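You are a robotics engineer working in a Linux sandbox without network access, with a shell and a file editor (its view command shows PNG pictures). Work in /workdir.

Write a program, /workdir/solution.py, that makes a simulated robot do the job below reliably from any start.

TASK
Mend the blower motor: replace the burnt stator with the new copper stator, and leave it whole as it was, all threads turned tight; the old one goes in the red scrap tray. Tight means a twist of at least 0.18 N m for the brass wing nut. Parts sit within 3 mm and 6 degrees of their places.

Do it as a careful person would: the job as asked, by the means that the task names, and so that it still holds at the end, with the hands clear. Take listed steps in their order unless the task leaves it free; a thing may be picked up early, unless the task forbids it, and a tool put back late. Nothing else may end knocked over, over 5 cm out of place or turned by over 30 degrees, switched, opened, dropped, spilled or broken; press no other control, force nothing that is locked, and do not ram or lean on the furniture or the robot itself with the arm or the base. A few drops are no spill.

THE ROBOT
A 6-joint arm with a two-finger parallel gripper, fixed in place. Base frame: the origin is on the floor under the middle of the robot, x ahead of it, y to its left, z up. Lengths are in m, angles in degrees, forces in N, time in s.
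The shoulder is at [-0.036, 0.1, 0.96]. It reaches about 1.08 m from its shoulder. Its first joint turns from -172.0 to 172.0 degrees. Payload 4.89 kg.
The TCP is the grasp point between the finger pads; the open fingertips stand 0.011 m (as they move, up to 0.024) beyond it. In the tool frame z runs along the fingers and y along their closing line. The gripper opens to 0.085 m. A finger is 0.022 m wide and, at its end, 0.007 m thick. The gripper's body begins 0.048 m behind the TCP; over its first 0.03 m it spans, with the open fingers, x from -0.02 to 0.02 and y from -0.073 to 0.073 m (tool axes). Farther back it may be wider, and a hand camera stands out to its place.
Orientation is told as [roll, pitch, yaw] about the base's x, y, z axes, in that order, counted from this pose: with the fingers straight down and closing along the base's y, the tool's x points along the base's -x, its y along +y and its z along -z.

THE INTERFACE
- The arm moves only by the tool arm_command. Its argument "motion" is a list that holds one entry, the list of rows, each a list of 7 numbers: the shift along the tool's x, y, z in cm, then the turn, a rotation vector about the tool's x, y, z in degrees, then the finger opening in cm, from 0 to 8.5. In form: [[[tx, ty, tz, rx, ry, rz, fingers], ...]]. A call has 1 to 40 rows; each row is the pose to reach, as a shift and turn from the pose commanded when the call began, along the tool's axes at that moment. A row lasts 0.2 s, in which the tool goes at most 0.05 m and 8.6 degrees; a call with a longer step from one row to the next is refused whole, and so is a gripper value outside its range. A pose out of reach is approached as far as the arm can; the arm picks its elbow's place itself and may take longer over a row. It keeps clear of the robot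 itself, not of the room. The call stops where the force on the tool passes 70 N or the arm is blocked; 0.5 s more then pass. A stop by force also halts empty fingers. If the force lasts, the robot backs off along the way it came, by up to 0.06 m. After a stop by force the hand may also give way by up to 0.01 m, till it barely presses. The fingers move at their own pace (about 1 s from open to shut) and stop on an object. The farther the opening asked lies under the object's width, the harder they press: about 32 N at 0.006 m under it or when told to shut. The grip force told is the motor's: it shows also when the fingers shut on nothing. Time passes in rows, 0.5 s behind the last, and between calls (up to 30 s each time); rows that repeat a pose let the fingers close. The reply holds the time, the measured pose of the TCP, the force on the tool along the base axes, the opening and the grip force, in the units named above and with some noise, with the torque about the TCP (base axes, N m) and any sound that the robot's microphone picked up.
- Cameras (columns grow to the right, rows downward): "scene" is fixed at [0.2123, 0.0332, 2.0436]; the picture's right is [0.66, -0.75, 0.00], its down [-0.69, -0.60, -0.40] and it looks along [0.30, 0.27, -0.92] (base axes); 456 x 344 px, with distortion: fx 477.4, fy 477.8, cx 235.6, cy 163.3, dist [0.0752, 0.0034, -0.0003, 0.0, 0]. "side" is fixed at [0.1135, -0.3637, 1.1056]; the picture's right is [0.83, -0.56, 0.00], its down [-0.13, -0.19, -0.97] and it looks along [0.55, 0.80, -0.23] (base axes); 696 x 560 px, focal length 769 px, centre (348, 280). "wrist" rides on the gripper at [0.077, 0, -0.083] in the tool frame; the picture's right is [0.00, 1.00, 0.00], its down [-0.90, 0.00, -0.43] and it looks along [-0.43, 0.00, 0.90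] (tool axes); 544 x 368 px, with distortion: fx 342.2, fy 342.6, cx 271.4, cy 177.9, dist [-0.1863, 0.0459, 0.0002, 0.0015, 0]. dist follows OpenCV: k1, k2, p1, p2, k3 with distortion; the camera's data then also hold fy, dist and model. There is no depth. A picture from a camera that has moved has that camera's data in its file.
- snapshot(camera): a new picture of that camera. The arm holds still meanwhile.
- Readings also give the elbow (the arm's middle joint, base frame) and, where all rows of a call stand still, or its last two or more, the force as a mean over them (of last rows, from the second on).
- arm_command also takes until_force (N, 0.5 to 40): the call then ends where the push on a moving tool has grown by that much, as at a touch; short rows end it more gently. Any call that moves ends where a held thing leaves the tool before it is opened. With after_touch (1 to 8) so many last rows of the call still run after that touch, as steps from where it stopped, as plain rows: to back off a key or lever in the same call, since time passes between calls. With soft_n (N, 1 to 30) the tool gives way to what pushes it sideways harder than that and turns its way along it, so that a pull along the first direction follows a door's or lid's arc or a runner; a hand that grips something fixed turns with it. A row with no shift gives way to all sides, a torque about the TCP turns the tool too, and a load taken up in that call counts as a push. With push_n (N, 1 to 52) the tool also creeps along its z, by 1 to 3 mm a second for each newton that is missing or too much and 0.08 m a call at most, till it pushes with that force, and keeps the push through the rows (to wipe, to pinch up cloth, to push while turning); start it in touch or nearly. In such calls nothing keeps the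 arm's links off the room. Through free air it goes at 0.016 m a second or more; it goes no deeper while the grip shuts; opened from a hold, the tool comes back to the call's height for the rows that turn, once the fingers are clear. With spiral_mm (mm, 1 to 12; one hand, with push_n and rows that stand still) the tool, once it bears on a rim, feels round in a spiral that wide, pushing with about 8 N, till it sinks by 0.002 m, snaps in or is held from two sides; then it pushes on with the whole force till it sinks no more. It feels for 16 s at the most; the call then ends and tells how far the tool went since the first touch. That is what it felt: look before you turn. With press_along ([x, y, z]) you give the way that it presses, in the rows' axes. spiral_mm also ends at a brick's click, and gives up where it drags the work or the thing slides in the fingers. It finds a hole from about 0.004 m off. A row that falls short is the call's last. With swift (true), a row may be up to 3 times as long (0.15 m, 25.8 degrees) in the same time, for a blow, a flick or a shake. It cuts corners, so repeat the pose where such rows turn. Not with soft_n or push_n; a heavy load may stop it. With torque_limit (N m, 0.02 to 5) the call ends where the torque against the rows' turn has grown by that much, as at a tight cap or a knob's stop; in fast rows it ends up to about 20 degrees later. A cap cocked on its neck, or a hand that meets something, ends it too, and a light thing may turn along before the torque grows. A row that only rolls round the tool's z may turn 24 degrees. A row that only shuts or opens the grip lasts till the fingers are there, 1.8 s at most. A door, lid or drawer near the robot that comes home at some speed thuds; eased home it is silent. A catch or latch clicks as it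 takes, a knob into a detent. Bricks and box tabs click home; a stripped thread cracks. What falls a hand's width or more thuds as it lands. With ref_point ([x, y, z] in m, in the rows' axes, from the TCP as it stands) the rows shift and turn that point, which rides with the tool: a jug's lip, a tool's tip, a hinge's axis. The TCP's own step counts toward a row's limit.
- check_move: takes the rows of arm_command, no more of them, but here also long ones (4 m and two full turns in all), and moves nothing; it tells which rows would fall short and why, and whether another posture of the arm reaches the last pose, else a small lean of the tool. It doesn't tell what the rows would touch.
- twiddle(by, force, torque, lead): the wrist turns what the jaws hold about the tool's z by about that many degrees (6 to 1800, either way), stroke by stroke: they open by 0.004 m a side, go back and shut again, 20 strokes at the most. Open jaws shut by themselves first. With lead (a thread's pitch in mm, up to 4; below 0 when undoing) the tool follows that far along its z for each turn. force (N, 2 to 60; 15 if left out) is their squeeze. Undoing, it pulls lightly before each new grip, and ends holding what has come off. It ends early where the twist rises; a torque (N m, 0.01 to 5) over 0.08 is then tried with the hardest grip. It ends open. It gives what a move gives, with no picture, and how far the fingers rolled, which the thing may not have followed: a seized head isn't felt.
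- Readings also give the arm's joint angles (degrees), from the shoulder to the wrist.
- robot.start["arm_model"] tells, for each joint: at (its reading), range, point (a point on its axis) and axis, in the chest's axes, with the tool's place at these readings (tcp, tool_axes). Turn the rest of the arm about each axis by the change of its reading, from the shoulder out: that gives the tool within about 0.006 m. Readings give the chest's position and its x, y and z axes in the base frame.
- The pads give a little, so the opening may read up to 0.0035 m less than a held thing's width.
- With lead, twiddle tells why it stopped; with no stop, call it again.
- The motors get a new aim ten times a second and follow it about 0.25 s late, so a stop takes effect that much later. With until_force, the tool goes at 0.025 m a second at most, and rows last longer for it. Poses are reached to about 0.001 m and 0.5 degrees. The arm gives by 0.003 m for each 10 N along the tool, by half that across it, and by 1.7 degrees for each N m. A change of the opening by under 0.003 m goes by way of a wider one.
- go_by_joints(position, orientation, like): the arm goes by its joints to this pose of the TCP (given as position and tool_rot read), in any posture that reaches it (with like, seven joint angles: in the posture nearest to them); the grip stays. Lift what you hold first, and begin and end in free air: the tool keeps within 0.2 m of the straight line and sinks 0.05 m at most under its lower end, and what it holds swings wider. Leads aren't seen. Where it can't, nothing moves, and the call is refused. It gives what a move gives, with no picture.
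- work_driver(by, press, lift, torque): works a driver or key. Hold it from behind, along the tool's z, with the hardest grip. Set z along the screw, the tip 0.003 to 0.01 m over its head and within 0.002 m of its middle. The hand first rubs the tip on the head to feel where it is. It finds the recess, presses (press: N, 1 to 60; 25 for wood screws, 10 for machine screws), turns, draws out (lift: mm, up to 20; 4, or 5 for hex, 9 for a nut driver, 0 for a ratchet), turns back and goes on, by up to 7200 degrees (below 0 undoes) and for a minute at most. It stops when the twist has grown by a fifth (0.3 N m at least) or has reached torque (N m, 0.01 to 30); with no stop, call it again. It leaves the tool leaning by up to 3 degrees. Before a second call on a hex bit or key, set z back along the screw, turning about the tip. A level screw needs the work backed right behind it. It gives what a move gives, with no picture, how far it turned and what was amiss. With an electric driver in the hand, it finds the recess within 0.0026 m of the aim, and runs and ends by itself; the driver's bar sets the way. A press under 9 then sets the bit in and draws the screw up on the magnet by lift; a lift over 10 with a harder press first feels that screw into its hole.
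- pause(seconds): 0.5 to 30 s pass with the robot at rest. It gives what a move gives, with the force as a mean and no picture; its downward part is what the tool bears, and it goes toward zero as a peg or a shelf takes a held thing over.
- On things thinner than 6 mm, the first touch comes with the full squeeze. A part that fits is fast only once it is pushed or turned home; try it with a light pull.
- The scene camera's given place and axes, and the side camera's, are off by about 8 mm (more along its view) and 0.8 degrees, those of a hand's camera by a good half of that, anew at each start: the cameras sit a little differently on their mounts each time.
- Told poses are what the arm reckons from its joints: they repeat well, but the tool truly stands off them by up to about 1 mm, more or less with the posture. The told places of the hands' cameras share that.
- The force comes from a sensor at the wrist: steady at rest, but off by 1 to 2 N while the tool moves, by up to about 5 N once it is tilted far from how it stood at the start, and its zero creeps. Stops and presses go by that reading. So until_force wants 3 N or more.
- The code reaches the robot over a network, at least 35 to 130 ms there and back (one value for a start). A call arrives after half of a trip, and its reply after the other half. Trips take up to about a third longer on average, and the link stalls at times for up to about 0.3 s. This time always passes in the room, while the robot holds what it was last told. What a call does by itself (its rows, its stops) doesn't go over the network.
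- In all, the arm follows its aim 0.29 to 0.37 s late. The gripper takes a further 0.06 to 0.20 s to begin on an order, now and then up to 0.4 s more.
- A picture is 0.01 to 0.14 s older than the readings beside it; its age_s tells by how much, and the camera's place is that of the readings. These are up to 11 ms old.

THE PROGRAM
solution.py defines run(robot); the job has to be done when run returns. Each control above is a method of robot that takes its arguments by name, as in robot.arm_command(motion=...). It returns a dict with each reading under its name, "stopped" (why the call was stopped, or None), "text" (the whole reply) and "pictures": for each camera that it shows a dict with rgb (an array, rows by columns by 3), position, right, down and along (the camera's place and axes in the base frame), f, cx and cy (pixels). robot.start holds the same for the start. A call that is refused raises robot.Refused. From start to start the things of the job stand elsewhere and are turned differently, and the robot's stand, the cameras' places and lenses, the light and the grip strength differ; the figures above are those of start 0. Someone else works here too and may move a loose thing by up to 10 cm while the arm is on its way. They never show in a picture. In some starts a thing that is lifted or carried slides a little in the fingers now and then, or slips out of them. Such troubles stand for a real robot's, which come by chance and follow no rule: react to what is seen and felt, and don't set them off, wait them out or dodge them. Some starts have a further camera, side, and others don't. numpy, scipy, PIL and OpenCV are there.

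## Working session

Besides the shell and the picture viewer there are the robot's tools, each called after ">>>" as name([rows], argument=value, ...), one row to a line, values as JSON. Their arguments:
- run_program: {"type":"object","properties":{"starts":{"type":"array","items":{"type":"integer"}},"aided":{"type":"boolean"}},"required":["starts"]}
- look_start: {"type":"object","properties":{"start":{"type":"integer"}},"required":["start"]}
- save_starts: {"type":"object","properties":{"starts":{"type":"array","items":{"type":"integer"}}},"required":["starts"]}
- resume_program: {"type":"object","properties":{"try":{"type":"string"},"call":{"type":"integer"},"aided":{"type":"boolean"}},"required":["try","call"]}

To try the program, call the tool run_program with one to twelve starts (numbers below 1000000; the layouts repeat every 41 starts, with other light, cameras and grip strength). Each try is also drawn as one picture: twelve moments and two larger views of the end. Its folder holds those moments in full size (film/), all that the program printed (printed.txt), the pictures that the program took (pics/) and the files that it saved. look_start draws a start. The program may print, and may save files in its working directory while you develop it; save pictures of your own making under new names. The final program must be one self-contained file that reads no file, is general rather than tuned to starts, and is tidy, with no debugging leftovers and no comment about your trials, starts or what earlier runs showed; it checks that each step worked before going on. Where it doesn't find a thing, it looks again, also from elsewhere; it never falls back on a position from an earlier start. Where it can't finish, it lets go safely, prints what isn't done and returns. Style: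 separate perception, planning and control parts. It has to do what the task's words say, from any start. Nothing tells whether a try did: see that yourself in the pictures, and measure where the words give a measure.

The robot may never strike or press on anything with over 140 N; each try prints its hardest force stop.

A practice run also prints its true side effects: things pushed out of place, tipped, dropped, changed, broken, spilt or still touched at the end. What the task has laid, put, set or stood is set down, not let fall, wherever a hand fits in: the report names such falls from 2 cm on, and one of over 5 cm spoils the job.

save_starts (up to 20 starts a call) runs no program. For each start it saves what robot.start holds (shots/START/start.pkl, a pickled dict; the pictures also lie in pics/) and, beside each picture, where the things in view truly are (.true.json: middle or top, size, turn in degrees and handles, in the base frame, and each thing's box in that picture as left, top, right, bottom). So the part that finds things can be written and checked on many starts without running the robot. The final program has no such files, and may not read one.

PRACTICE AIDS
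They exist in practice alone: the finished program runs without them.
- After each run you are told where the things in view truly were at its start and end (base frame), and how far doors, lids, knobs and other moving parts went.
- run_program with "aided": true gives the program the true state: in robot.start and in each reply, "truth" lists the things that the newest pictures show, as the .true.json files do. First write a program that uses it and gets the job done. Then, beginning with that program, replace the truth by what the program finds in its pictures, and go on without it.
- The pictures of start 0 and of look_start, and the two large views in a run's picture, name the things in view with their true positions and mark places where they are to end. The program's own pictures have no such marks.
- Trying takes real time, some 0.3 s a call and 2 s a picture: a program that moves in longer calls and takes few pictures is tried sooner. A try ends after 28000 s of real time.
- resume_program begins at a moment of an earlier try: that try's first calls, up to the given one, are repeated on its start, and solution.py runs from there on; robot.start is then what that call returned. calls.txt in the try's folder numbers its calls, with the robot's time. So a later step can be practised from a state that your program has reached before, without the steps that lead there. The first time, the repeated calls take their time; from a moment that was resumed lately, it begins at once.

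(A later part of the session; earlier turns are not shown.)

```bash
cd /workdir && cat src/p4_control.py
```

```text
# ======================================================================================
# Control: moving, feeling, gripping and turning
# ======================================================================================

EXACT = 0.0006


class Stuck(Exception):
    """The job cannot go on."""


class Upset(Exception):
    """Something went otherwise than planned; the step starts afresh with a look."""


class Arm:
    """Keeps track of the commanded pose, which the rows of each call are counted from."""

    SQUEEZE = 0.006

    def __init__(self, robot):
        self.robot = robot
        self.kinematics = Kinematics(robot.start)
        self.reply = robot.start
        self.aim = self.pose
        self.opening = min(self.width, WIDEST)
        self.held_width = None

    @property
    def pose(self):
        return read_pose(self.reply)

    @property
    def width(self):
        return self.reply["width"]

    def send(self, rows, **limits):
        """Runs (pose, opening) rows. Returns why they stopped early, if they did."""
        for first in range(0, len(rows), 40):
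            batch, origin = rows[first:first + 40], self.aim
            motion = [[*(100 * origin.local(pose.p)), *turn_vector(origin.R.T @ pose.R), 100 * opening]
                      for pose, opening in batch]
            self.reply = self.robot.arm_command(motion=[np.round(motion, 5).tolist()], **limits)
            self.aim, self.opening = batch[-1]
            stopped = self.reply["stopped"]
            if stopped or "push_n" in limits:
                self.aim = self.pose
            if self.held_width and self.width < self.held_width - min(0.003, self.held_width / 2):
                self.held_width = None
                raise Upset("the part slipped out of the fingers")
            if stopped:
                return stopped
        return None

    def move(self, *goals, opening=None, pace=0.04, settle=1, within=0.002):
        """Goes through free air by way of the given poses, and makes up for what it misses by."""
        opening = self.opening if opening is None else opening
        for _ in range(3):
            poses = [self.aim]
            for goal in goals:
                poses += self.kinematics.path(poses[-1], goal, pace)
            poses += poses[-1:] * settle
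            if self.send([(pose, opening) for pose in poses[1:]]):
                raise Upset("the arm was stopped on its way")
            pose, goals = self.pose, goals[-1:]
            if angle_between(pose, self.aim) > 1 or abs(pose.p[2] - self.aim.p[2]) > 0.004:
                self.aim = pose
            elif apart(pose.p, self.aim.p) > within:
                self.aim = self.aim.shifted((pose.p - self.aim.p) * (1, 1, 0))
            else:
                return

    def feel(self, goal, force=4.0, pace=0.004):
        """Goes straight to a pose unless something is met. Returns whether it met something."""
        start = self.aim
        poses = self.kinematics.path(start, goal, pace)
        if not self.send([(pose, self.opening) for pose in poses], until_force=force):
            return False
        way = unit(goal.p - start.p)
        if np.linalg.norm(np.cross(self.pose.p - start.p, way)) < 0.002 and angle_between(start, goal) < 1:
            self.aim = Pose(start.p + way * ((self.pose.p - start.p) @ way), goal.R)
        return True

    def feel_round(self, radius, push):
        """Pushes along the fingers and feels round for a hole. Returns how far the hand sank."""
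        start = self.pose
        self.send([(self.aim, self.opening)] * 3, push_n=push, spiral_mm=1000 * radius)
        return start.local(self.pose.p)[2]

    def twist(self, readings=3):
        """The mean torque about the vertical at rest."""
        values = []
        for _ in range(readings):
            self.send([(self.aim, self.opening)])
            values.append(self.reply["torque"][2])
        return float(np.mean(values))

    def open(self, opening):
        self.held_width = None
        self.send([(self.aim, min(opening, WIDEST))])

    def grip(self, width, tolerance):
        """Closes on a thing of the given width. Returns whether it is held."""
        self.open(max(0.0, width - tolerance - self.SQUEEZE))
        if abs(self.width - width) <= tolerance and self.reply["finger_force"] > 8:
            self.held_width = self.width
        return self.held_width is not None

    def look(self, mount):
        hand = Body(hand_shape(round(max(self.width, 0.0), 3)), self.pose)
        return View(self.robot.snapshot(camera="wrist")["pictures"]["wrist"], mount, hand)

    def look_from_above(self):
        return View(self.robot.snapshot(camera="scene")["pictures"]["scene"])


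class Lookout:
    """Takes the hand camera where it is needed and keeps the map of the workplace true."""

    BENCH_HEIGHTS = (0.74, 0.6, 0.88)
    CALIBRATION_VIEWS = ((0, 0, 0.06), (90, 0, 0), (90, 25, 0), (0, 0, -0.06), (-90, 25, 0), (-90, 0, 0))

    def __init__(self, arm):
        self.arm, self.kinematics = arm, arm.kinematics
        self.mount = np.zeros(6)
        self.place = None
        self.sightings, self.overviews = [], []

    def look(self):
        return self.arm.look(self.mount)

    def go(self, goal, opening=None, load=None):
        """Moves to a pose by a way that is clear of everything known."""
        start, width = self.arm.aim, max(self.arm.width, 0.0)
        way = self.place.route(start, goal, (width, opening) if opening else (width,), load)
        self.arm.move(*(way or self.place.way_over_the_top(start, goal)), opening=opening)

    def look_at(self, target, distance, yaw=0.0, pitch=0.0):
        self.go(self.place.viewpoint(target, distance, yaw, pitch), WIDEST)
        return self.look()

    def places_to_search(self):
        """Where the motor may be: as the scene camera suggests, and then all round."""
        for bearing in (None, 0, 40, -40, 80, -80):
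            if bearing is not None:
                yield self.kinematics.base * (1, 1, 0) + 0.75 * towards(bearing) + self.BENCH_HEIGHTS[0] * Z
            view = self.arm.look_from_above()
            for height in self.BENCH_HEIGHTS:
                for hint in motor_hints(view, height):
                    if 0.4 < apart(hint, self.kinematics.base) < 1.0:
                        yield hint
                        break

    def survey(self):
        """Finds the motor and views it from several sides, which also calibrates the camera."""
        for hint in self.places_to_search():
            goal = self.kinematics.viewpoint(hint + 0.03 * Z, 0.45)
            goal = goal.raised(max(0.0, self.BENCH_HEIGHTS[0] + 0.32 - goal.p[2]))
            self.arm.move(self.kinematics.within_reach(goal), opening=WIDEST)
            view = self.look()
            found = [find_motor(view, near) for near in [hint, *motor_hints(view, hint[2])]]
            motor = next((pose for pose in found if pose is not None), None)
            if motor is not None:
                break
        else:
            raise Stuck("the motor cannot be found")
        self.place = Workplace(self.kinematics, motor)
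        self.sightings, self.overviews = [(view, motor)], [view]
        aside = np.cross(Z, self.kinematics.outward(motor.p))
        for yaw, pitch, side in self.CALIBRATION_VIEWS:
            target = motor.p + 0.075 * Z + side * aside
            self.arm.move(self.kinematics.viewpoint(target, 0.21 + pitch / 800, yaw, pitch))
            view = self.look()
            seen = find_motor(view, motor.p)
            if seen is not None:
                self.sightings.append((view, seen))
        if len(self.sightings) < 4:
            raise Stuck("the motor cannot be seen clearly")
        self.calibrate()
        self.overviews.append(self.look_at(self.place.motor @ (0.1, -0.1, 0), 0.42))
        for view in self.overviews:
            self.place.note_bare_bench(view)
        for name in ("tray", "new stator"):
            seen = find(self.overviews[-1], KINDS[name], self.place, self.place.others())
            if seen and seen[0].fits(KINDS[name]):
                self.place.note(name, seen[0].pose)
            else:
                self.locate(name)

    def calibrate(self, height=None):
        motor, self.mount = calibrate(self.sightings, height)
        self.place.note_motor(motor)

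    def examine(self, name):
        """Looks at a noted thing from two sides. Notes it exactly, or forgets it if it is not there."""
        place, kind, views = self.place, KINDS[name], []
        for hand in sorted(place.close_views(name), key=lambda hand: apart(hand.p, self.arm.aim.p)):
            self.go(hand, WIDEST)
            views.append(self.look())
        noted = place.bodies[name]
        place.forget(name)
        seen = identify(views, kind, noted.middle, place.others(), place.level, [noted.pose])
        if np.linalg.norm(seen.pose @ kind.shape.middle - noted.middle) > 0.4 * kind.shape.radius:
            seen = identify(views, kind, seen.pose @ kind.shape.middle, place.others(), place.level)
        if seen.fits(kind) and place.admits(Body(kind.shape, seen.pose)):
            phase = coil_phase(views, seen.pose) if kind is NEW_STATOR else 0
            place.note(name, seen.pose @ Pose.standing((0, 0, 0), phase))
            if name != "tray":
                place.note_pushed_leaflet(name)
        return name in place.bodies

    def locate(self, name):
        """Finds a thing, where it was last seen or else anywhere on the bench."""
        place = self.place
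        if name in place.bodies and self.examine(name):
            return
        for target, distance, yaw in list(place.search_views(name)):
            view = self.look_at(target, distance, yaw)
            for seen in find(view, KINDS[name], place, place.others())[:2]:
                place.note(name, seen.pose)
                if self.examine(name):
                    return
        raise Stuck(f"the {name} cannot be found")

    def confirm(self, name, held=None):
        """Looks whether a thing is still where it was noted, and notes it more exactly."""
        view, kind, body = self.look(), KINDS[name], self.place.bodies[name]
        others = self.place.others(name) + ([held] if held else [])
        seen = judge([view], kind, body.pose, others, slack(0.001, 0, 0, 2 * bool(kind.period)))
        if seen.edges < 0.33 and has_moved(view, kind, body, others):
            self.place.forget(name)
            raise Upset(f"the {name} is not where it was")
        self.place.note(name, seen.pose)


class Handler:
    """Picks parts up, carries them and sets them down."""

    def __init__(self, arm, lookout):
        self.arm, self.lookout, self.kinematics = arm, lookout, arm.kinematics
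        self.name = self.load = self.grasp = None

    @property
    def place(self):
        return self.lookout.place

    @property
    def part(self):
        """The held part, in the base frame."""
        return Body(self.load.shape, self.arm.pose @ self.load.pose)

    def take(self, name, grasp):
        """Closes the fingers, which stand round a part, and takes it off the map."""
        self.place.seated.discard(name)
        if not self.arm.grip(grasp.width, min(grasp.tolerance, 0.7 * grasp.width)):
            self.arm.open(grasp.opening)
            raise Upset(f"the fingers missed the {name}")
        self.name, self.grasp = name, grasp
        self.load = Body(KINDS[name].shape, grasp.hand.inverse)
        self.place.forget(name)

    def pick(self, name, grasp):
        """Takes hold of a located part, looking again on the way in, and lifts it."""
        arm, place = self.arm, self.place
        loose = name not in place.seated

        def hand():
            return place.bodies[name].pose @ grasp.hand

        place.tried.append(hand())
        self.lookout.go(place.hover(hand(), place.bodies[name]), grasp.opening)
        if loose:
            self.lookout.confirm(name)
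            arm.move(place.hover(hand(), place.bodies[name]), settle=0)
        if arm.feel(hand(), pace=0.005) and np.linalg.norm(arm.aim.p - hand().p) > 0.003:
            place.seated.discard(name)
            raise Upset(f"the fingers met something on the way to the {name}")
        if loose:
            self.lookout.confirm(name)
        arm.move(hand(), within=EXACT)
        self.take(name, grasp)
        self.lift()

    def lift(self):
        """Draws the part off a post, or back along the fingers until it is clear of the bench."""
        part, place, hand = self.part, self.place, self.arm.aim
        if place.posts_at(part):
            goal = hand.raised(max(0.004, max(place.posts_at(part)) + OVER_POSTS - part.bottom))
        else:
            goal = hand.backed(max(0.02, place.level + TRAVEL_HEIGHT - part.bottom) / -hand.axis[2])
        if self.arm.feel(self.kinematics.within_reach(goal, 0), force=20, pace=0.005):
            self.arm.feel(hand, force=30)
            self.let_go()
            raise Upset("the part is caught")

    def look_at_load(self):
        """Measures how the part sits in the fingers."""
        view, hand, kind = self.lookout.look(), self.arm.pose, KINDS[self.name]
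        errors = np.array([0.001, 0.0002, 0.0012, 0, 1.5, 1.5 * (kind is END_SHIELD)])
        seen = judge([view], kind, self.part.pose, self.place.others(), errors, axes=hand.R)
        self.load = Body(self.load.shape, hand.inverse @ seen.pose)

    def carry(self, hand):
        """Takes the part to a pose; it rises before it crosses, so as to be high over flat bench."""
        aim, goal = self.arm.aim, self.kinematics.within_reach(hand, 0)
        if goal.p[2] > aim.p[2] + 0.01:
            self.lookout.go(self.kinematics.within_reach(aim.raised(goal.p[2] - aim.p[2])), load=self.load)
        self.lookout.go(goal, load=self.load)

    def let_go(self):
        """Opens the fingers and draws them back."""
        part, arm = self.part, self.arm
        self.place.note(self.name, part.pose)
        self.name = self.load = None
        arm.open(self.grasp.opening)
        arm.move(self.kinematics.within_reach(self.place.hover(arm.aim, part), 0), pace=0.015)

    def set_down(self, hand):
        """Lowers the part from over a place until it stands there. Returns whether it does."""
        if not self.arm.feel(hand.raised(0.006), force=3, pace=0.005):
            self.arm.feel(hand.raised(-0.003), force=3, pace=0.0012)
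        if self.arm.aim.p[2] > hand.p[2] + 0.006:
            self.arm.move(hand.raised(TRAVEL_HEIGHT), pace=0.015)
            return False
        self.let_go()
        return True

    def park(self):
        """Stands the part on a free spot of the bench."""
        for _ in range(4):
            hand = self.place.parking_place(self.load, self.grasp, self.arm.aim)
            if hand is None:
                break
            spot = hand @ self.load.middle
            self.carry(hand.raised(TRAVEL_HEIGHT))
            if self.set_down(hand):
                return
            self.place.bare &= apart(self.place.grid, spot) > 0.05
        raise Stuck(f"there is no free spot for the {self.name}")

    def pick_anyhow(self, name):
        """Picks a located part up. Returns whether the grasp is one to fit it with."""
        fitting = self.place.fitting_grasp(name)
        grasp = fitting or self.place.moving_grasp(name)
        if grasp is None:
            self.place.seated.discard(name)
            raise Upset(f"there is no way to grasp the {name}")
        self.pick(name, grasp)
        return grasp is fitting

    def fetch(self, name):
        """Takes a located part in a fitting grasp, first standing it on a better spot if need be."""
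        for _ in range(5):
            if self.pick_anyhow(name):
                return
            self.park()
            self.lookout.locate(name)
        raise Upset(f"the {name} does not come to stand upright")

    def put_aside(self, name):
        """Takes a located part to a free spot, unless it is on the bench already."""
        if not self.place.is_on_bench(name):
            self.pick_anyhow(name)
            self.park()

    def press_home(self, name, top, opening):
        """Presses a fitted part down with the fingertips. Returns how far it stands over its seat."""
        arm, yaw = self.arm, lean_and_yaw(self.arm.aim)[1]
        hand = tips_at(self.place.seat(name) @ (top * Z), yaw, opening)
        arm.move(hand.raised(0.015), opening=opening, pace=0.015)
        arm.feel(hand.raised(-0.006), force=12, pace=0.0015)
        height = arm.pose.p[2] - hand.p[2]
        arm.move(hand.raised(0.06), pace=0.015)
        return height

    def recover(self):
        """After an upset: frees the hand and draws it back."""
        arm = self.arm
        if self.name and not arm.held_width:
            self.place.note(self.name, self.part.pose)
            self.place.forget(self.name)
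            self.name = self.load = None
        if self.name:
            self.lift()
            self.park()
        else:
            arm.open(max(arm.opening, min(arm.width + 0.008, WIDEST), 0.016))
            arm.feel(self.kinematics.within_reach(arm.aim.backed(0.05), 0), force=20, pace=0.005)


class NutTurner:
    """Turns a wing nut on its stud in half turns, letting go for the way back."""

    OPEN = 0.036
    STRADDLE = 0.009
    OVER_STUD = STUD_TOP - NUT_SEAT - 0.0004
    NEARLY_SEATED = 0.0002
    TIGHT = 0.32

    def __init__(self, arm, stud, wings, rise):
        """`wings` is the direction of the nut's wings and `rise` its height over its seat."""
        self.arm, self.stud, self.rise = arm, np.array(stud, float), rise
        top = tips_at(self.stud + (NUT_HUB + THREAD_LENGTH + 0.004) * Z, 0, 0)
        self.lean = arm.kinematics.lean_to_reach(top)
        self.ahead = arm.kinematics.swivel(self.stud)
        self.yaw = self.ahead + wrap(wings - self.ahead, 180)

    def hand(self, lift=0.0):
        """The hand's pose on the wings: over the hub, and never so low as to pinch the stud."""
        height = max(self.rise + NUT_HUB + 0.001, self.OVER_STUD) + lift
        return tips_at(self.stud + height * Z, self.yaw, WING_THICKNESS, self.lean)

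    def clear(self):
        return self.arm.kinematics.within_reach(self.hand(lift=0.04))

    def sweep(self, by, opening, step=22.5):
        """Rows that turn the hand; with shut fingers, it follows the thread."""
        count = math.ceil(abs(by) / step - 1e-6)
        rows = []
        for _ in range(count):
            self.yaw += by / count
            self.rise += 0 if opening else THREAD_PITCH * by / count / 360
            rows.append((self.hand(), opening))
        return rows

    def room(self, direction):
        """How far the hand may turn in one stroke."""
        return min(180.0, ROLL_LIMIT - direction * (self.yaw - self.ahead))

    def stroke(self, rows, **limits):
        """Runs rows that end with the fingers on the wings. Returns whether a limit ended them."""
        stopped = self.arm.send(rows, **limits)
        if not 0.0005 < self.arm.width < 2 * WING_THICKNESS or (stopped and not limits):
            raise Upset("the fingers lost the nut's wings")
        return bool(stopped)

    def grip(self, direction, room):
        """Shuts the fingers on the wings, half a turn back if the stroke needs that room."""
        rows = []
        if self.room(direction) < room:
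            rows = [(self.hand(), self.OPEN)] + self.sweep(-180 * direction, self.OPEN)
            rows.append((self.hand(), self.OPEN))
        self.stroke(rows + [(self.hand(), 0.0)] * 2)

    def find_hub(self, doubt=0.006):
        """Lowers the fingers astride the wings onto the hub, which tells the nut's height."""
        self.arm.move(self.hand(lift=doubt), opening=self.STRADDLE, pace=0.01, settle=4, within=EXACT)
        if not self.arm.feel(self.hand(lift=-doubt - 0.0015), force=3, pace=0.0012):
            raise Upset("the nut is not on its stud")
        self.rise = (self.arm.pose @ (fingertip(WING_THICKNESS) * Z))[2] - NUT_HUB - self.stud[2]
        self.arm.move(self.hand())

    def is_held_down(self):
        """Pulls at the gripped nut to see whether the thread holds it."""
        before = self.arm.pose.p[2]
        self.arm.feel(self.hand(lift=0.0055), force=8, pace=0.002)
        held = self.arm.pose.p[2] < before + 0.0025
        if held:
            self.arm.move(self.hand())
        return held

    def undo(self):
        """Unscrews the nut and ends holding it."""
        for _ in range(22):
            self.grip(1, 145)
            if self.rise > THREAD_LENGTH - 0.0006 and not self.is_held_down():
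                return
            self.stroke(self.sweep(self.room(1), 0) + [(self.hand(), 0.0)])
            self.rise = min(self.rise, THREAD_LENGTH)
        raise Upset("the nut does not come off")

    def run_down(self):
        """Screws the nut down until it is nearly on its seat, or meets resistance."""
        checked = False
        while self.rise > self.NEARLY_SEATED + 1e-6:
            stroke = min(180.0, (self.rise - self.NEARLY_SEATED) / THREAD_PITCH * 360)
            self.grip(-1, min(stroke, 145))
            rows = self.sweep(-min(stroke, self.room(-1)), 0)
            if self.stroke(rows + rows[-1:], torque_limit=0.22):
                self.yaw = self.ahead + wrap(lean_and_yaw(self.arm.pose)[1] - self.ahead)
                break
            if not checked and self.rise < THREAD_LENGTH - 0.001:
                checked = True
                if not self.is_held_down():
                    self.arm.feel(self.hand(), force=3, pace=0.0012)
                    raise Upset("the nut has not taken the thread")

    def nudge(self, by):
        """Turns by a small step. Returns the twist that the nut then bears."""
        self.stroke(self.sweep(by, 0))
        return self.arm.reply["torque"][2]

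    def tighten(self, most):
        """Turns on in small steps, by `most` at the most. Returns whether the nut is tight."""
        zero = self.arm.twist()
        self.grip(-1, most)
        start, twist = self.yaw, 0.0
        while twist < self.TIGHT and start - self.yaw < most:
            twist = self.nudge(-1.5) - zero
        tight = twist >= self.TIGHT
        for _ in range(5):
            if twist > 0.1:
                twist = self.nudge(1.5) - zero
        return tight

    def withdraw(self):
        self.arm.open(0.02)
        self.arm.move(self.clear())
```

```bash
cd /workdir && cat src/p5_job.py; cat dbg.py; cat exG.py
```

```text
# ======================================================================================
# The job
# ======================================================================================

class Repair:
    """The steps of the repair; each of them can be started afresh after an upset."""

    ATTEMPTS = 8

    def __init__(self, robot):
        self.arm = Arm(robot)
        self.lookout = Lookout(self.arm)
        self.handler = Handler(self.arm, self.lookout)
        self.turners = {}
        self.height_felt = False

    @property
    def place(self):
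        return self.lookout.place

    def steps(self):
        return [("find the motor, the tray and the new stator", self.lookout.survey),
                *((f"take the {name} off", partial(self.take_nut_off, name)) for name in NUTS),
                ("take the end shield off", self.take_shield_off),
                ("put the old stator in the tray", self.scrap_old_stator),
                ("fit the new stator", self.fit_new_stator),
                ("fit the end shield", self.fit_shield),
                *((f"screw the {name} on", partial(self.fit_nut, name)) for name in NUTS),
                ("tighten the nuts", self.tighten_nuts),
                ("check the finished work", self.inspect)]

    def persist(self, title, step):
        for attempt in range(self.ATTEMPTS):
            try:
                if attempt:
                    self.handler.recover()
                return step()
            except Upset as upset:
                print(f"{title}: {upset}; starting the step again")
                self.turners.clear()
        raise Stuck("the same step goes wrong again and again")

    def locate_if_loose(self, name):
        if name not in self.place.seated:
            self.lookout.locate(name)

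    def reach_nut(self, name):
        """Puts the fingers astride the wings of a nut that was seen on its stud."""
        pose, stud = self.place.bodies[name].pose, self.place.seat(name).p
        turner = self.turners[name] = NutTurner(self.arm, stud, pose.yaw, pose.p[2] - stud[2])
        self.lookout.go(turner.clear(), turner.STRADDLE)
        turner.find_hub(0.006 if self.height_felt else 0.018)
        return turner

    def take_nut_off(self, name):
        place, handler = self.place, self.handler
        self.lookout.locate(name)
        if not place.is_on_stud(name):
            return handler.put_aside(name)
        turner = self.reach_nut(name)
        if not self.height_felt:
            self.height_felt = True
            self.lookout.calibrate(place.level + turner.rise)
            turner.stud, turner.rise = place.seat(name).p, 0.0
        turner.undo()
        handler.take(name, WING_GRASPS[0])
        handler.lift()
        handler.park()

    def take_shield_off(self):
        self.locate_if_loose("end shield")
        self.handler.put_aside("end shield")

    def scrap_old_stator(self, name="old stator"):
        place, handler, lookout = self.place, self.handler, self.lookout
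        lookout.locate("tray")
        self.locate_if_loose(name)
        if place.is_in_tray(name) and not place.fitting_grasp(name):
            return
        handler.fetch(name)
        floor = place.bodies["tray"].pose.raised(TRAY_FLOOR)
        hand = place.placing(handler.load, [floor.turned(yaw * Z) for yaw in range(0, 360, 15)],
                             handler.grasp.opening)
        if hand is None:
            raise Upset("the hand has no room in the tray")
        handler.carry(hand.raised(TRAVEL_HEIGHT))
        lookout.confirm("tray", handler.part)
        if not handler.set_down(hand):
            raise Upset("something is in the way in the tray")
        lookout.locate(name)
        if not place.is_in_tray(name):
            raise Upset("the old stator is not in the tray")

    def lower_over_shaft(self, seat, gap):
        """Lowers the held part along the shaft, feeling its way, to a gap over its seat."""
        arm, handler = self.arm, self.handler
        above = seat.raised(self.place.level + SHAFT_TOP + OVER_POSTS - seat.p[2])
        handler.carry(above @ handler.load.pose.inverse)
        handler.look_at_load()
        arm.move(above @ handler.load.pose.inverse, within=EXACT)
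        height = (seat @ handler.load.pose.inverse).p[2] + gap
        for _ in range(4):
            arm.feel(arm.aim.raised(height - arm.aim.p[2]), force=4, pace=0.0025)
            if arm.pose.p[2] < height + 0.002 or arm.feel_round(0.003, 8) < 0.0015:
                break
        if arm.pose.p[2] > height + 0.008:
            raise Upset("the part does not go down to its seat")
        handler.let_go()

    def check_seat(self, name, top, opening):
        if abs(self.handler.press_home(name, top, opening)) > 0.0018:
            raise Upset(f"the {name} does not sit right")
        self.place.note_seated(name)

    def fit_new_stator(self, name="new stator"):
        """The palm would meet the shaft, so the stator is let go just over its seat."""
        place, handler, gap = self.place, self.handler, 0.0055
        self.lookout.locate(name)
        handler.fetch(name)
        seats = [place.seat(name).raised(gap + 0.002).turned(yaw * Z) for yaw in range(0, 360, 45)]
        hand = place.placing(handler.load, seats, WIDEST)
        if hand is None:
            raise Upset("the hand has no room at the motor")
        self.lower_over_shaft((hand @ handler.load.pose).raised(-gap - 0.002), gap)
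        self.check_seat(name, STATOR_HEIGHT, 0.048)

    def fit_shield(self, name="end shield"):
        place, handler = self.place, self.handler
        self.lookout.locate(name)
        handler.fetch(name)
        seat = place.seat(name)
        if not self.arm.kinematics.reaches(seat @ handler.load.pose.inverse):
            seat = seat.turned(180 * Z)
        self.lower_over_shaft(seat, -0.001)
        self.check_seat(name, SHIELD_FACE, 0.045)

    def start_nut(self, name):
        """Lowers the held nut onto its stud, down to where the thread begins."""
        arm, handler, stud = self.arm, self.handler, self.place.seat(name).p
        turner = NutTurner(arm, stud, arm.kinematics.swivel(stud) + 60, THREAD_LENGTH)
        handler.carry(turner.hand(lift=0.02))
        handler.look_at_load()
        held = (turner.hand() @ handler.load.pose).p
        goal = turner.hand().shifted(stud + THREAD_LENGTH * Z - held)
        arm.move(arm.kinematics.within_reach(goal.raised(0.011), 0), within=EXACT)
        arm.feel(goal.raised(-0.002), force=3, pace=0.0012)
        for _ in range(2):
            if arm.pose.p[2] > goal.p[2] + 0.003:
                arm.feel_round(0.004, 6)
        if arm.pose.p[2] > goal.p[2] + 0.0055:
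            raise Upset("the nut does not go onto its stud")
        self.place.note(name, handler.part.pose)
        handler.name = handler.load = None
        arm.open(turner.STRADDLE)
        turner.find_hub()
        if abs(turner.rise - THREAD_LENGTH) > 0.002:
            raise Upset("the nut does not sit on the thread")
        turner.rise = THREAD_LENGTH
        self.turners[name] = turner
        return turner

    def fit_nut(self, name):
        self.lookout.locate(name)
        if self.place.is_on_stud(name):
            turner = self.reach_nut(name)
        else:
            self.handler.fetch(name)
            turner = self.start_nut(name)
        turner.run_down()
        turner.withdraw()
        self.place.note_seated(name)

    def return_to_nut(self, name):
        if name not in self.turners:
            self.lookout.locate(name)
            return self.reach_nut(name)
        turner = self.turners[name]
        self.lookout.go(turner.clear(), 0.02)
        self.arm.move(turner.hand(lift=0.01), within=EXACT)
        if self.arm.feel(turner.hand(), pace=0.003):
            raise Upset("the fingers met the nut")
        return turner

    def tighten_nuts(self):
        """By turns and a little at a time, so that the shield stays level."""
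        tight_in_a_row = 0
        for name in list(NUTS) * 12:
            turner = self.return_to_nut(name)
            tight_in_a_row = tight_in_a_row + 1 if turner.tighten(60) else 0
            turner.withdraw()
            if tight_in_a_row > len(NUTS):
                return
        raise Stuck("the nuts do not get tight")

    def inspect(self):
        place, lookout = self.place, self.lookout
        for name in ("tray", "old stator"):
            lookout.locate(name)
        if not place.is_in_tray("old stator"):
            self.scrap_old_stator()
        lookout.locate("end shield")
        shield, seat = place.bodies["end shield"].pose, place.seat("end shield")
        if np.linalg.norm(shield.p - seat.p) > 0.003 or shield.tilt > 4:
            raise Stuck("the end shield is not in its place")

    def stand_clear(self):
        """Puts down what the hand holds and raises it."""
        arm = self.arm
        try:
            self.handler.recover()
        except (Stuck, Upset):
            if arm.held_width:
                arm.feel(arm.aim.raised(-0.2), force=3, pace=0.005)
                arm.open(arm.width + 0.012)
        arm.feel(arm.kinematics.within_reach(arm.aim.raised(0.08)), force=20, pace=0.005)


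def run(robot):
    repair = Repair(robot)
    steps = repair.steps()
    try:
        while steps:
            repair.persist(*steps[0])
            steps.pop(0)
        print("Done: the new stator is in, both nuts are tight and the old stator is in the tray.")
    except (Stuck, robot.Refused) as trouble:
        print(f"Stopping, as {trouble}. Not done: {'; '.join(title for title, _ in steps)}.")
    with suppress(Upset, robot.Refused):
        repair.stand_clear()


# ---- development harness (never part of the final file)
import pickle as _pk, traceback as _tb, time as _time, sys as _sys
_LOG=open('log.txt','w'); _T0=_time.process_time()
np.set_printoptions(precision=4,suppress=True,linewidth=200)
def log(*a): print(*a,file=_LOG,flush=True)
def truth(name,reply=None):
    return [t for t in (reply or Spy.last).get('truth',[]) if name in t['name']]
_TN={'right nut':'nut','left nut':'nut','end shield':'shield','old stator':'burnt','new stator':'copper','tray':'scrap'}
def _where():
    f=_sys._getframe(2); names=[]
    while f:
        n=f.f_code.co_name
        if n not in ('send','f','w','persist','run','<module>','<lambda>','look') and f.f_code.co_filename==_where.__code__.co_filename: names.append(n)
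        f=f.f_back
    return '.'.join(names[::-1][-3:])
class Spy:
    last=None; n=0; tag=''; lookout=None; handler=None; seen=[]
    def __init__(s,r): s.r=r; s.start=r.start; s.Refused=r.Refused; s.tape=[('start',{},r.start)]; Spy.last=r.start; Spy.me=s
    def __getattr__(s,name):
        def f(**k):
            out=getattr(s.r,name)(**k); Spy.n+=1; w=_where(); L=Spy.lookout; H=Spy.handler; st=None
            if name=='snapshot':
                Spy.seen=out.get('truth',[])
                if L and L.place: st=dict(mount=L.mount,motor=(L.place.motor.p,L.place.motor.R),bodies={n:(b.pose.p,b.pose.R) for n,b in L.place.bodies.items()},seated=set(L.place.seated),held=H and H.name and (H.name,H.load.pose.p,H.load.pose.R))
                log(f'  {Spy.n} snap',k['camera'],w)
            elif name!='check_move':
                Spy.last=out
                log(f'  {Spy.n} t{out["time_s"]:.0f}',w,len(k['motion'][0]) if 'motion' in k else name,' '.join(f'{a[:5]}={b:.3g}' for a,b in k.items() if a!='motion' and np.isscalar(b)),*out['position'],'|',*out['tool_rot'],'F',*out.get('mean force',out['wrist_force']),'Tz',out['torque'][2],'w',out['width'],out['finger_force'],(out['stopped'] or '')[:90],out.get('sound','') or '')
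            s.tape.append((name,k,out,Spy.tag or w,st))
            return out
        return f
def _err(name,pose):
    ts=[t for t in Spy.seen if _TN[name] in t['name']]
    if not ts: return ''
    c=pose@KINDS[name].shape.middle; t=min(ts,key=lambda t:np.linalg.norm(c-t.get('centre',t.get('top'))))
    return 'err %s tilt %.0f/%s dyaw %.1f'%(((c-t.get('centre',t.get('top')))*1000).round(1),pose.tilt,t.get('tilt'),wrap(pose.yaw-t['yaw'],KINDS[name].period or 45))
def _trace(owner,name,after):
    old=owner[name] if isinstance(owner,dict) else getattr(owner,name)
    def w(*a,**k):
        r=old(*a,**k); after(r,*a,**k); return r
    owner.__setitem__(name,w) if isinstance(owner,dict) else setattr(owner,name,w)
_KN={WING_NUT:'left nut',END_SHIELD:'end shield',OLD_STATOR:'old stator',NEW_STATOR:'new stator',SCRAP_TRAY:'tray'}
def _s(kind,s): return 'ov %.2f ed %.2f %s'%(s.overlap,s.edges,_err(_KN[kind],s.pose))
_trace(Lookout,'__init__',lambda r,s,*a: setattr(Spy,'lookout',s))
_trace(Handler,'__init__',lambda r,s,*a: setattr(Spy,'handler',s))
def _cal(r,s,*a):
    t=truth('shield',s.arm.robot.start); M=s.place.motor
    log('CAL',len(s.sightings),(M.p-[*t[0]['centre'][:2],0.735])*1000 if t else M.p,wrap(M.yaw-t[0]['yaw']) if t else M.yaw,0,s.mount)
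_trace(Lookout,'calibrate',_cal)
_depth=[0]; _find=find; _identify=identify
def find(view,kind,*a,**k):
    _depth[0]+=1; r=_find(view,kind,*a,**k); _depth[0]-=1
    log('FIND',_KN[kind],*[_s(kind,s)+';' for s in r[:2]]); return r
def identify(views,kind,*a,**k):
    _depth[0]+=1; r=_identify(views,kind,*a,**k); _depth[0]-=1
    if not _depth[0]: log('IDENT',Spy.n,_KN[kind],_s(kind,r))
    return r
_trace(globals(),'judge',lambda r,view,kind,*a,**k: _depth[0] or log('JUDGE',Spy.n,_KN[kind],_s(kind,r)))
_trace(globals(),'coil_phase',lambda r,views,pose: log('PHASE',_err('new stator',pose@Pose.standing((0,0,0),r))))
_trace(Handler,'look_at_load',lambda r,s,*a: log('LOAD',s.name,((s.load.pose.p-s.grasp.hand.inverse.p)*1000).round(2),turn_vector(s.load.pose.R@s.grasp.hand.R).round(1)))
_trace(Handler,'press_home',lambda r,s,n,*a: log('PRESS',n,'%.2f'%(r*1000)))
_trace(Handler,'take',lambda r,s,n,g: log('TOOK',n,'lean %.0f in part %.0f w %.4f/%.4f'%(180-s.arm.aim.tilt,180-g.hand.tilt,s.arm.width,g.width)))
_trace(NutTurner,'find_hub',lambda r,s,*a: log('HUB %.2f'%(s.rise*1000)))
_TQ=[]
_trace(NutTurner,'nudge',lambda r,s,*a: _TQ.append('%.0f:%.2f'%(-s.rise/THREAD_PITCH*360,r)))
def _tight(r,s,*a): log('TIGHT',r,'yaw %.0f'%wrap(s.yaw-Spy.lookout.place.motor.yaw,180),*(_TQ if max(float(x.split(':')[1]) for x in _TQ)>0.13 else [_TQ[0],_TQ[-1]])); _TQ.clear()
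_trace(NutTurner,'tighten',_tight)
_trace(Arm,'feel_round',lambda r,s,*a: log('SPIRAL %.1f'%(r*1000),s.reply['text'].split('first touch')[-1][:32],(s.reply['stopped'] or '')[17:60]))
_trace(Upset,'__init__',lambda r,s,*a: log('UPSET',Spy.n,*a))
_trace(Stuck,'__init__',lambda r,s,*a: log('STUCK',Spy.n,*a))
_persist=Repair.persist
def _p(s,title,step): log('STEP',title,'call',Spy.n,'t',Spy.last['time_s']); return _persist(s,title,step)
Repair.persist=_p
def harness(body):
    def run(robot):
        spy=Spy(robot)
        if 'wrist' not in spy.start.get('pictures',{}): spy.start=dict(spy.start,pictures=robot.snapshot(camera='wrist')['pictures'])
        try: body(spy)
        except Exception: log(_tb.format_exc()); print(_tb.format_exc()[-500:])
        finally:
            _pk.dump(spy.tape,open('tape.pkl','wb')); print('calls',Spy.n,'t',Spy.last.get('time_s'),'cpu %.0f'%(_time.process_time()-_T0))
    return run
_run0=run; run=harness(run)


import random as _rnd
GREM=dict(p=0.75,most=2,lift=0.25,kinds=None)
def gremlin(spy):
    R=_rnd.Random(int(abs(spy.start['pictures']['wrist']['rgb'][::7,::7].astype(int).sum()))+GREM.get('seed',0))
    count={}; plan={}
    def after_take(r,s,name,grasp):
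        key=(name,step[0]); plan.clear()
        if (not GREM['kinds'] or any(k in name for k in GREM['kinds'])) and count.get(key,0)<GREM['most'] and R.random()<GREM['p']:
            plan.update(key=key,at='lift' if R.random()<GREM['lift'] else 'carry',skip=R.random()<0.6)
    _trace(Handler,'take',after_take)
    step=['']; old=Repair.persist
    def persist(s,title,f): step[0]=title; return old(s,title,f)
    Repair.persist=persist
    send=Arm.send
    def gsend(arm,rows,**limits):
        f=_sys._getframe(1); names=[]
        while f: names.append(f.f_code.co_name); f=f.f_back
        if plan and arm.held_width and plan['at'] in names and len(rows)>3:
            vertical=apart(rows[0][0].p,rows[-1][0].p)<0.01
            if plan['at']=='carry' and vertical and plan['skip']: return send(arm,rows,**limits)
            k=R.randrange(1,len(rows)-1); w=arm.held_width; arm.held_width=None
            count[plan['key']]=count.get(plan['key'],0)+1
            cut=rows[:k]+[(p,min(WIDEST,w+0.01)) for p,_ in rows[k:k+2]]
            p=rows[k][0].p; M=Spy.lookout.place.motor
            log('DROP',Spy.n,Spy.handler.name,plan['at'],'at',M.local((rows[k][0]@Spy.handler.load.pose).p).round(3)); plan.clear()
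            send(arm,cut); raise Upset('dropped')
        return send(arm,rows,**limits)
    Arm.send=gsend
def body(spy):
    gremlin(spy)
    NutTurner.NEARLY_SEATED=0.0036
    Repair.tighten_nuts=lambda s:None
    import builtins; globals()['print']=lambda *a,**k: builtins.print(*a,**k) if not str(a[0]).endswith('again') else None
    _run0(spy)
run=harness(body)
```

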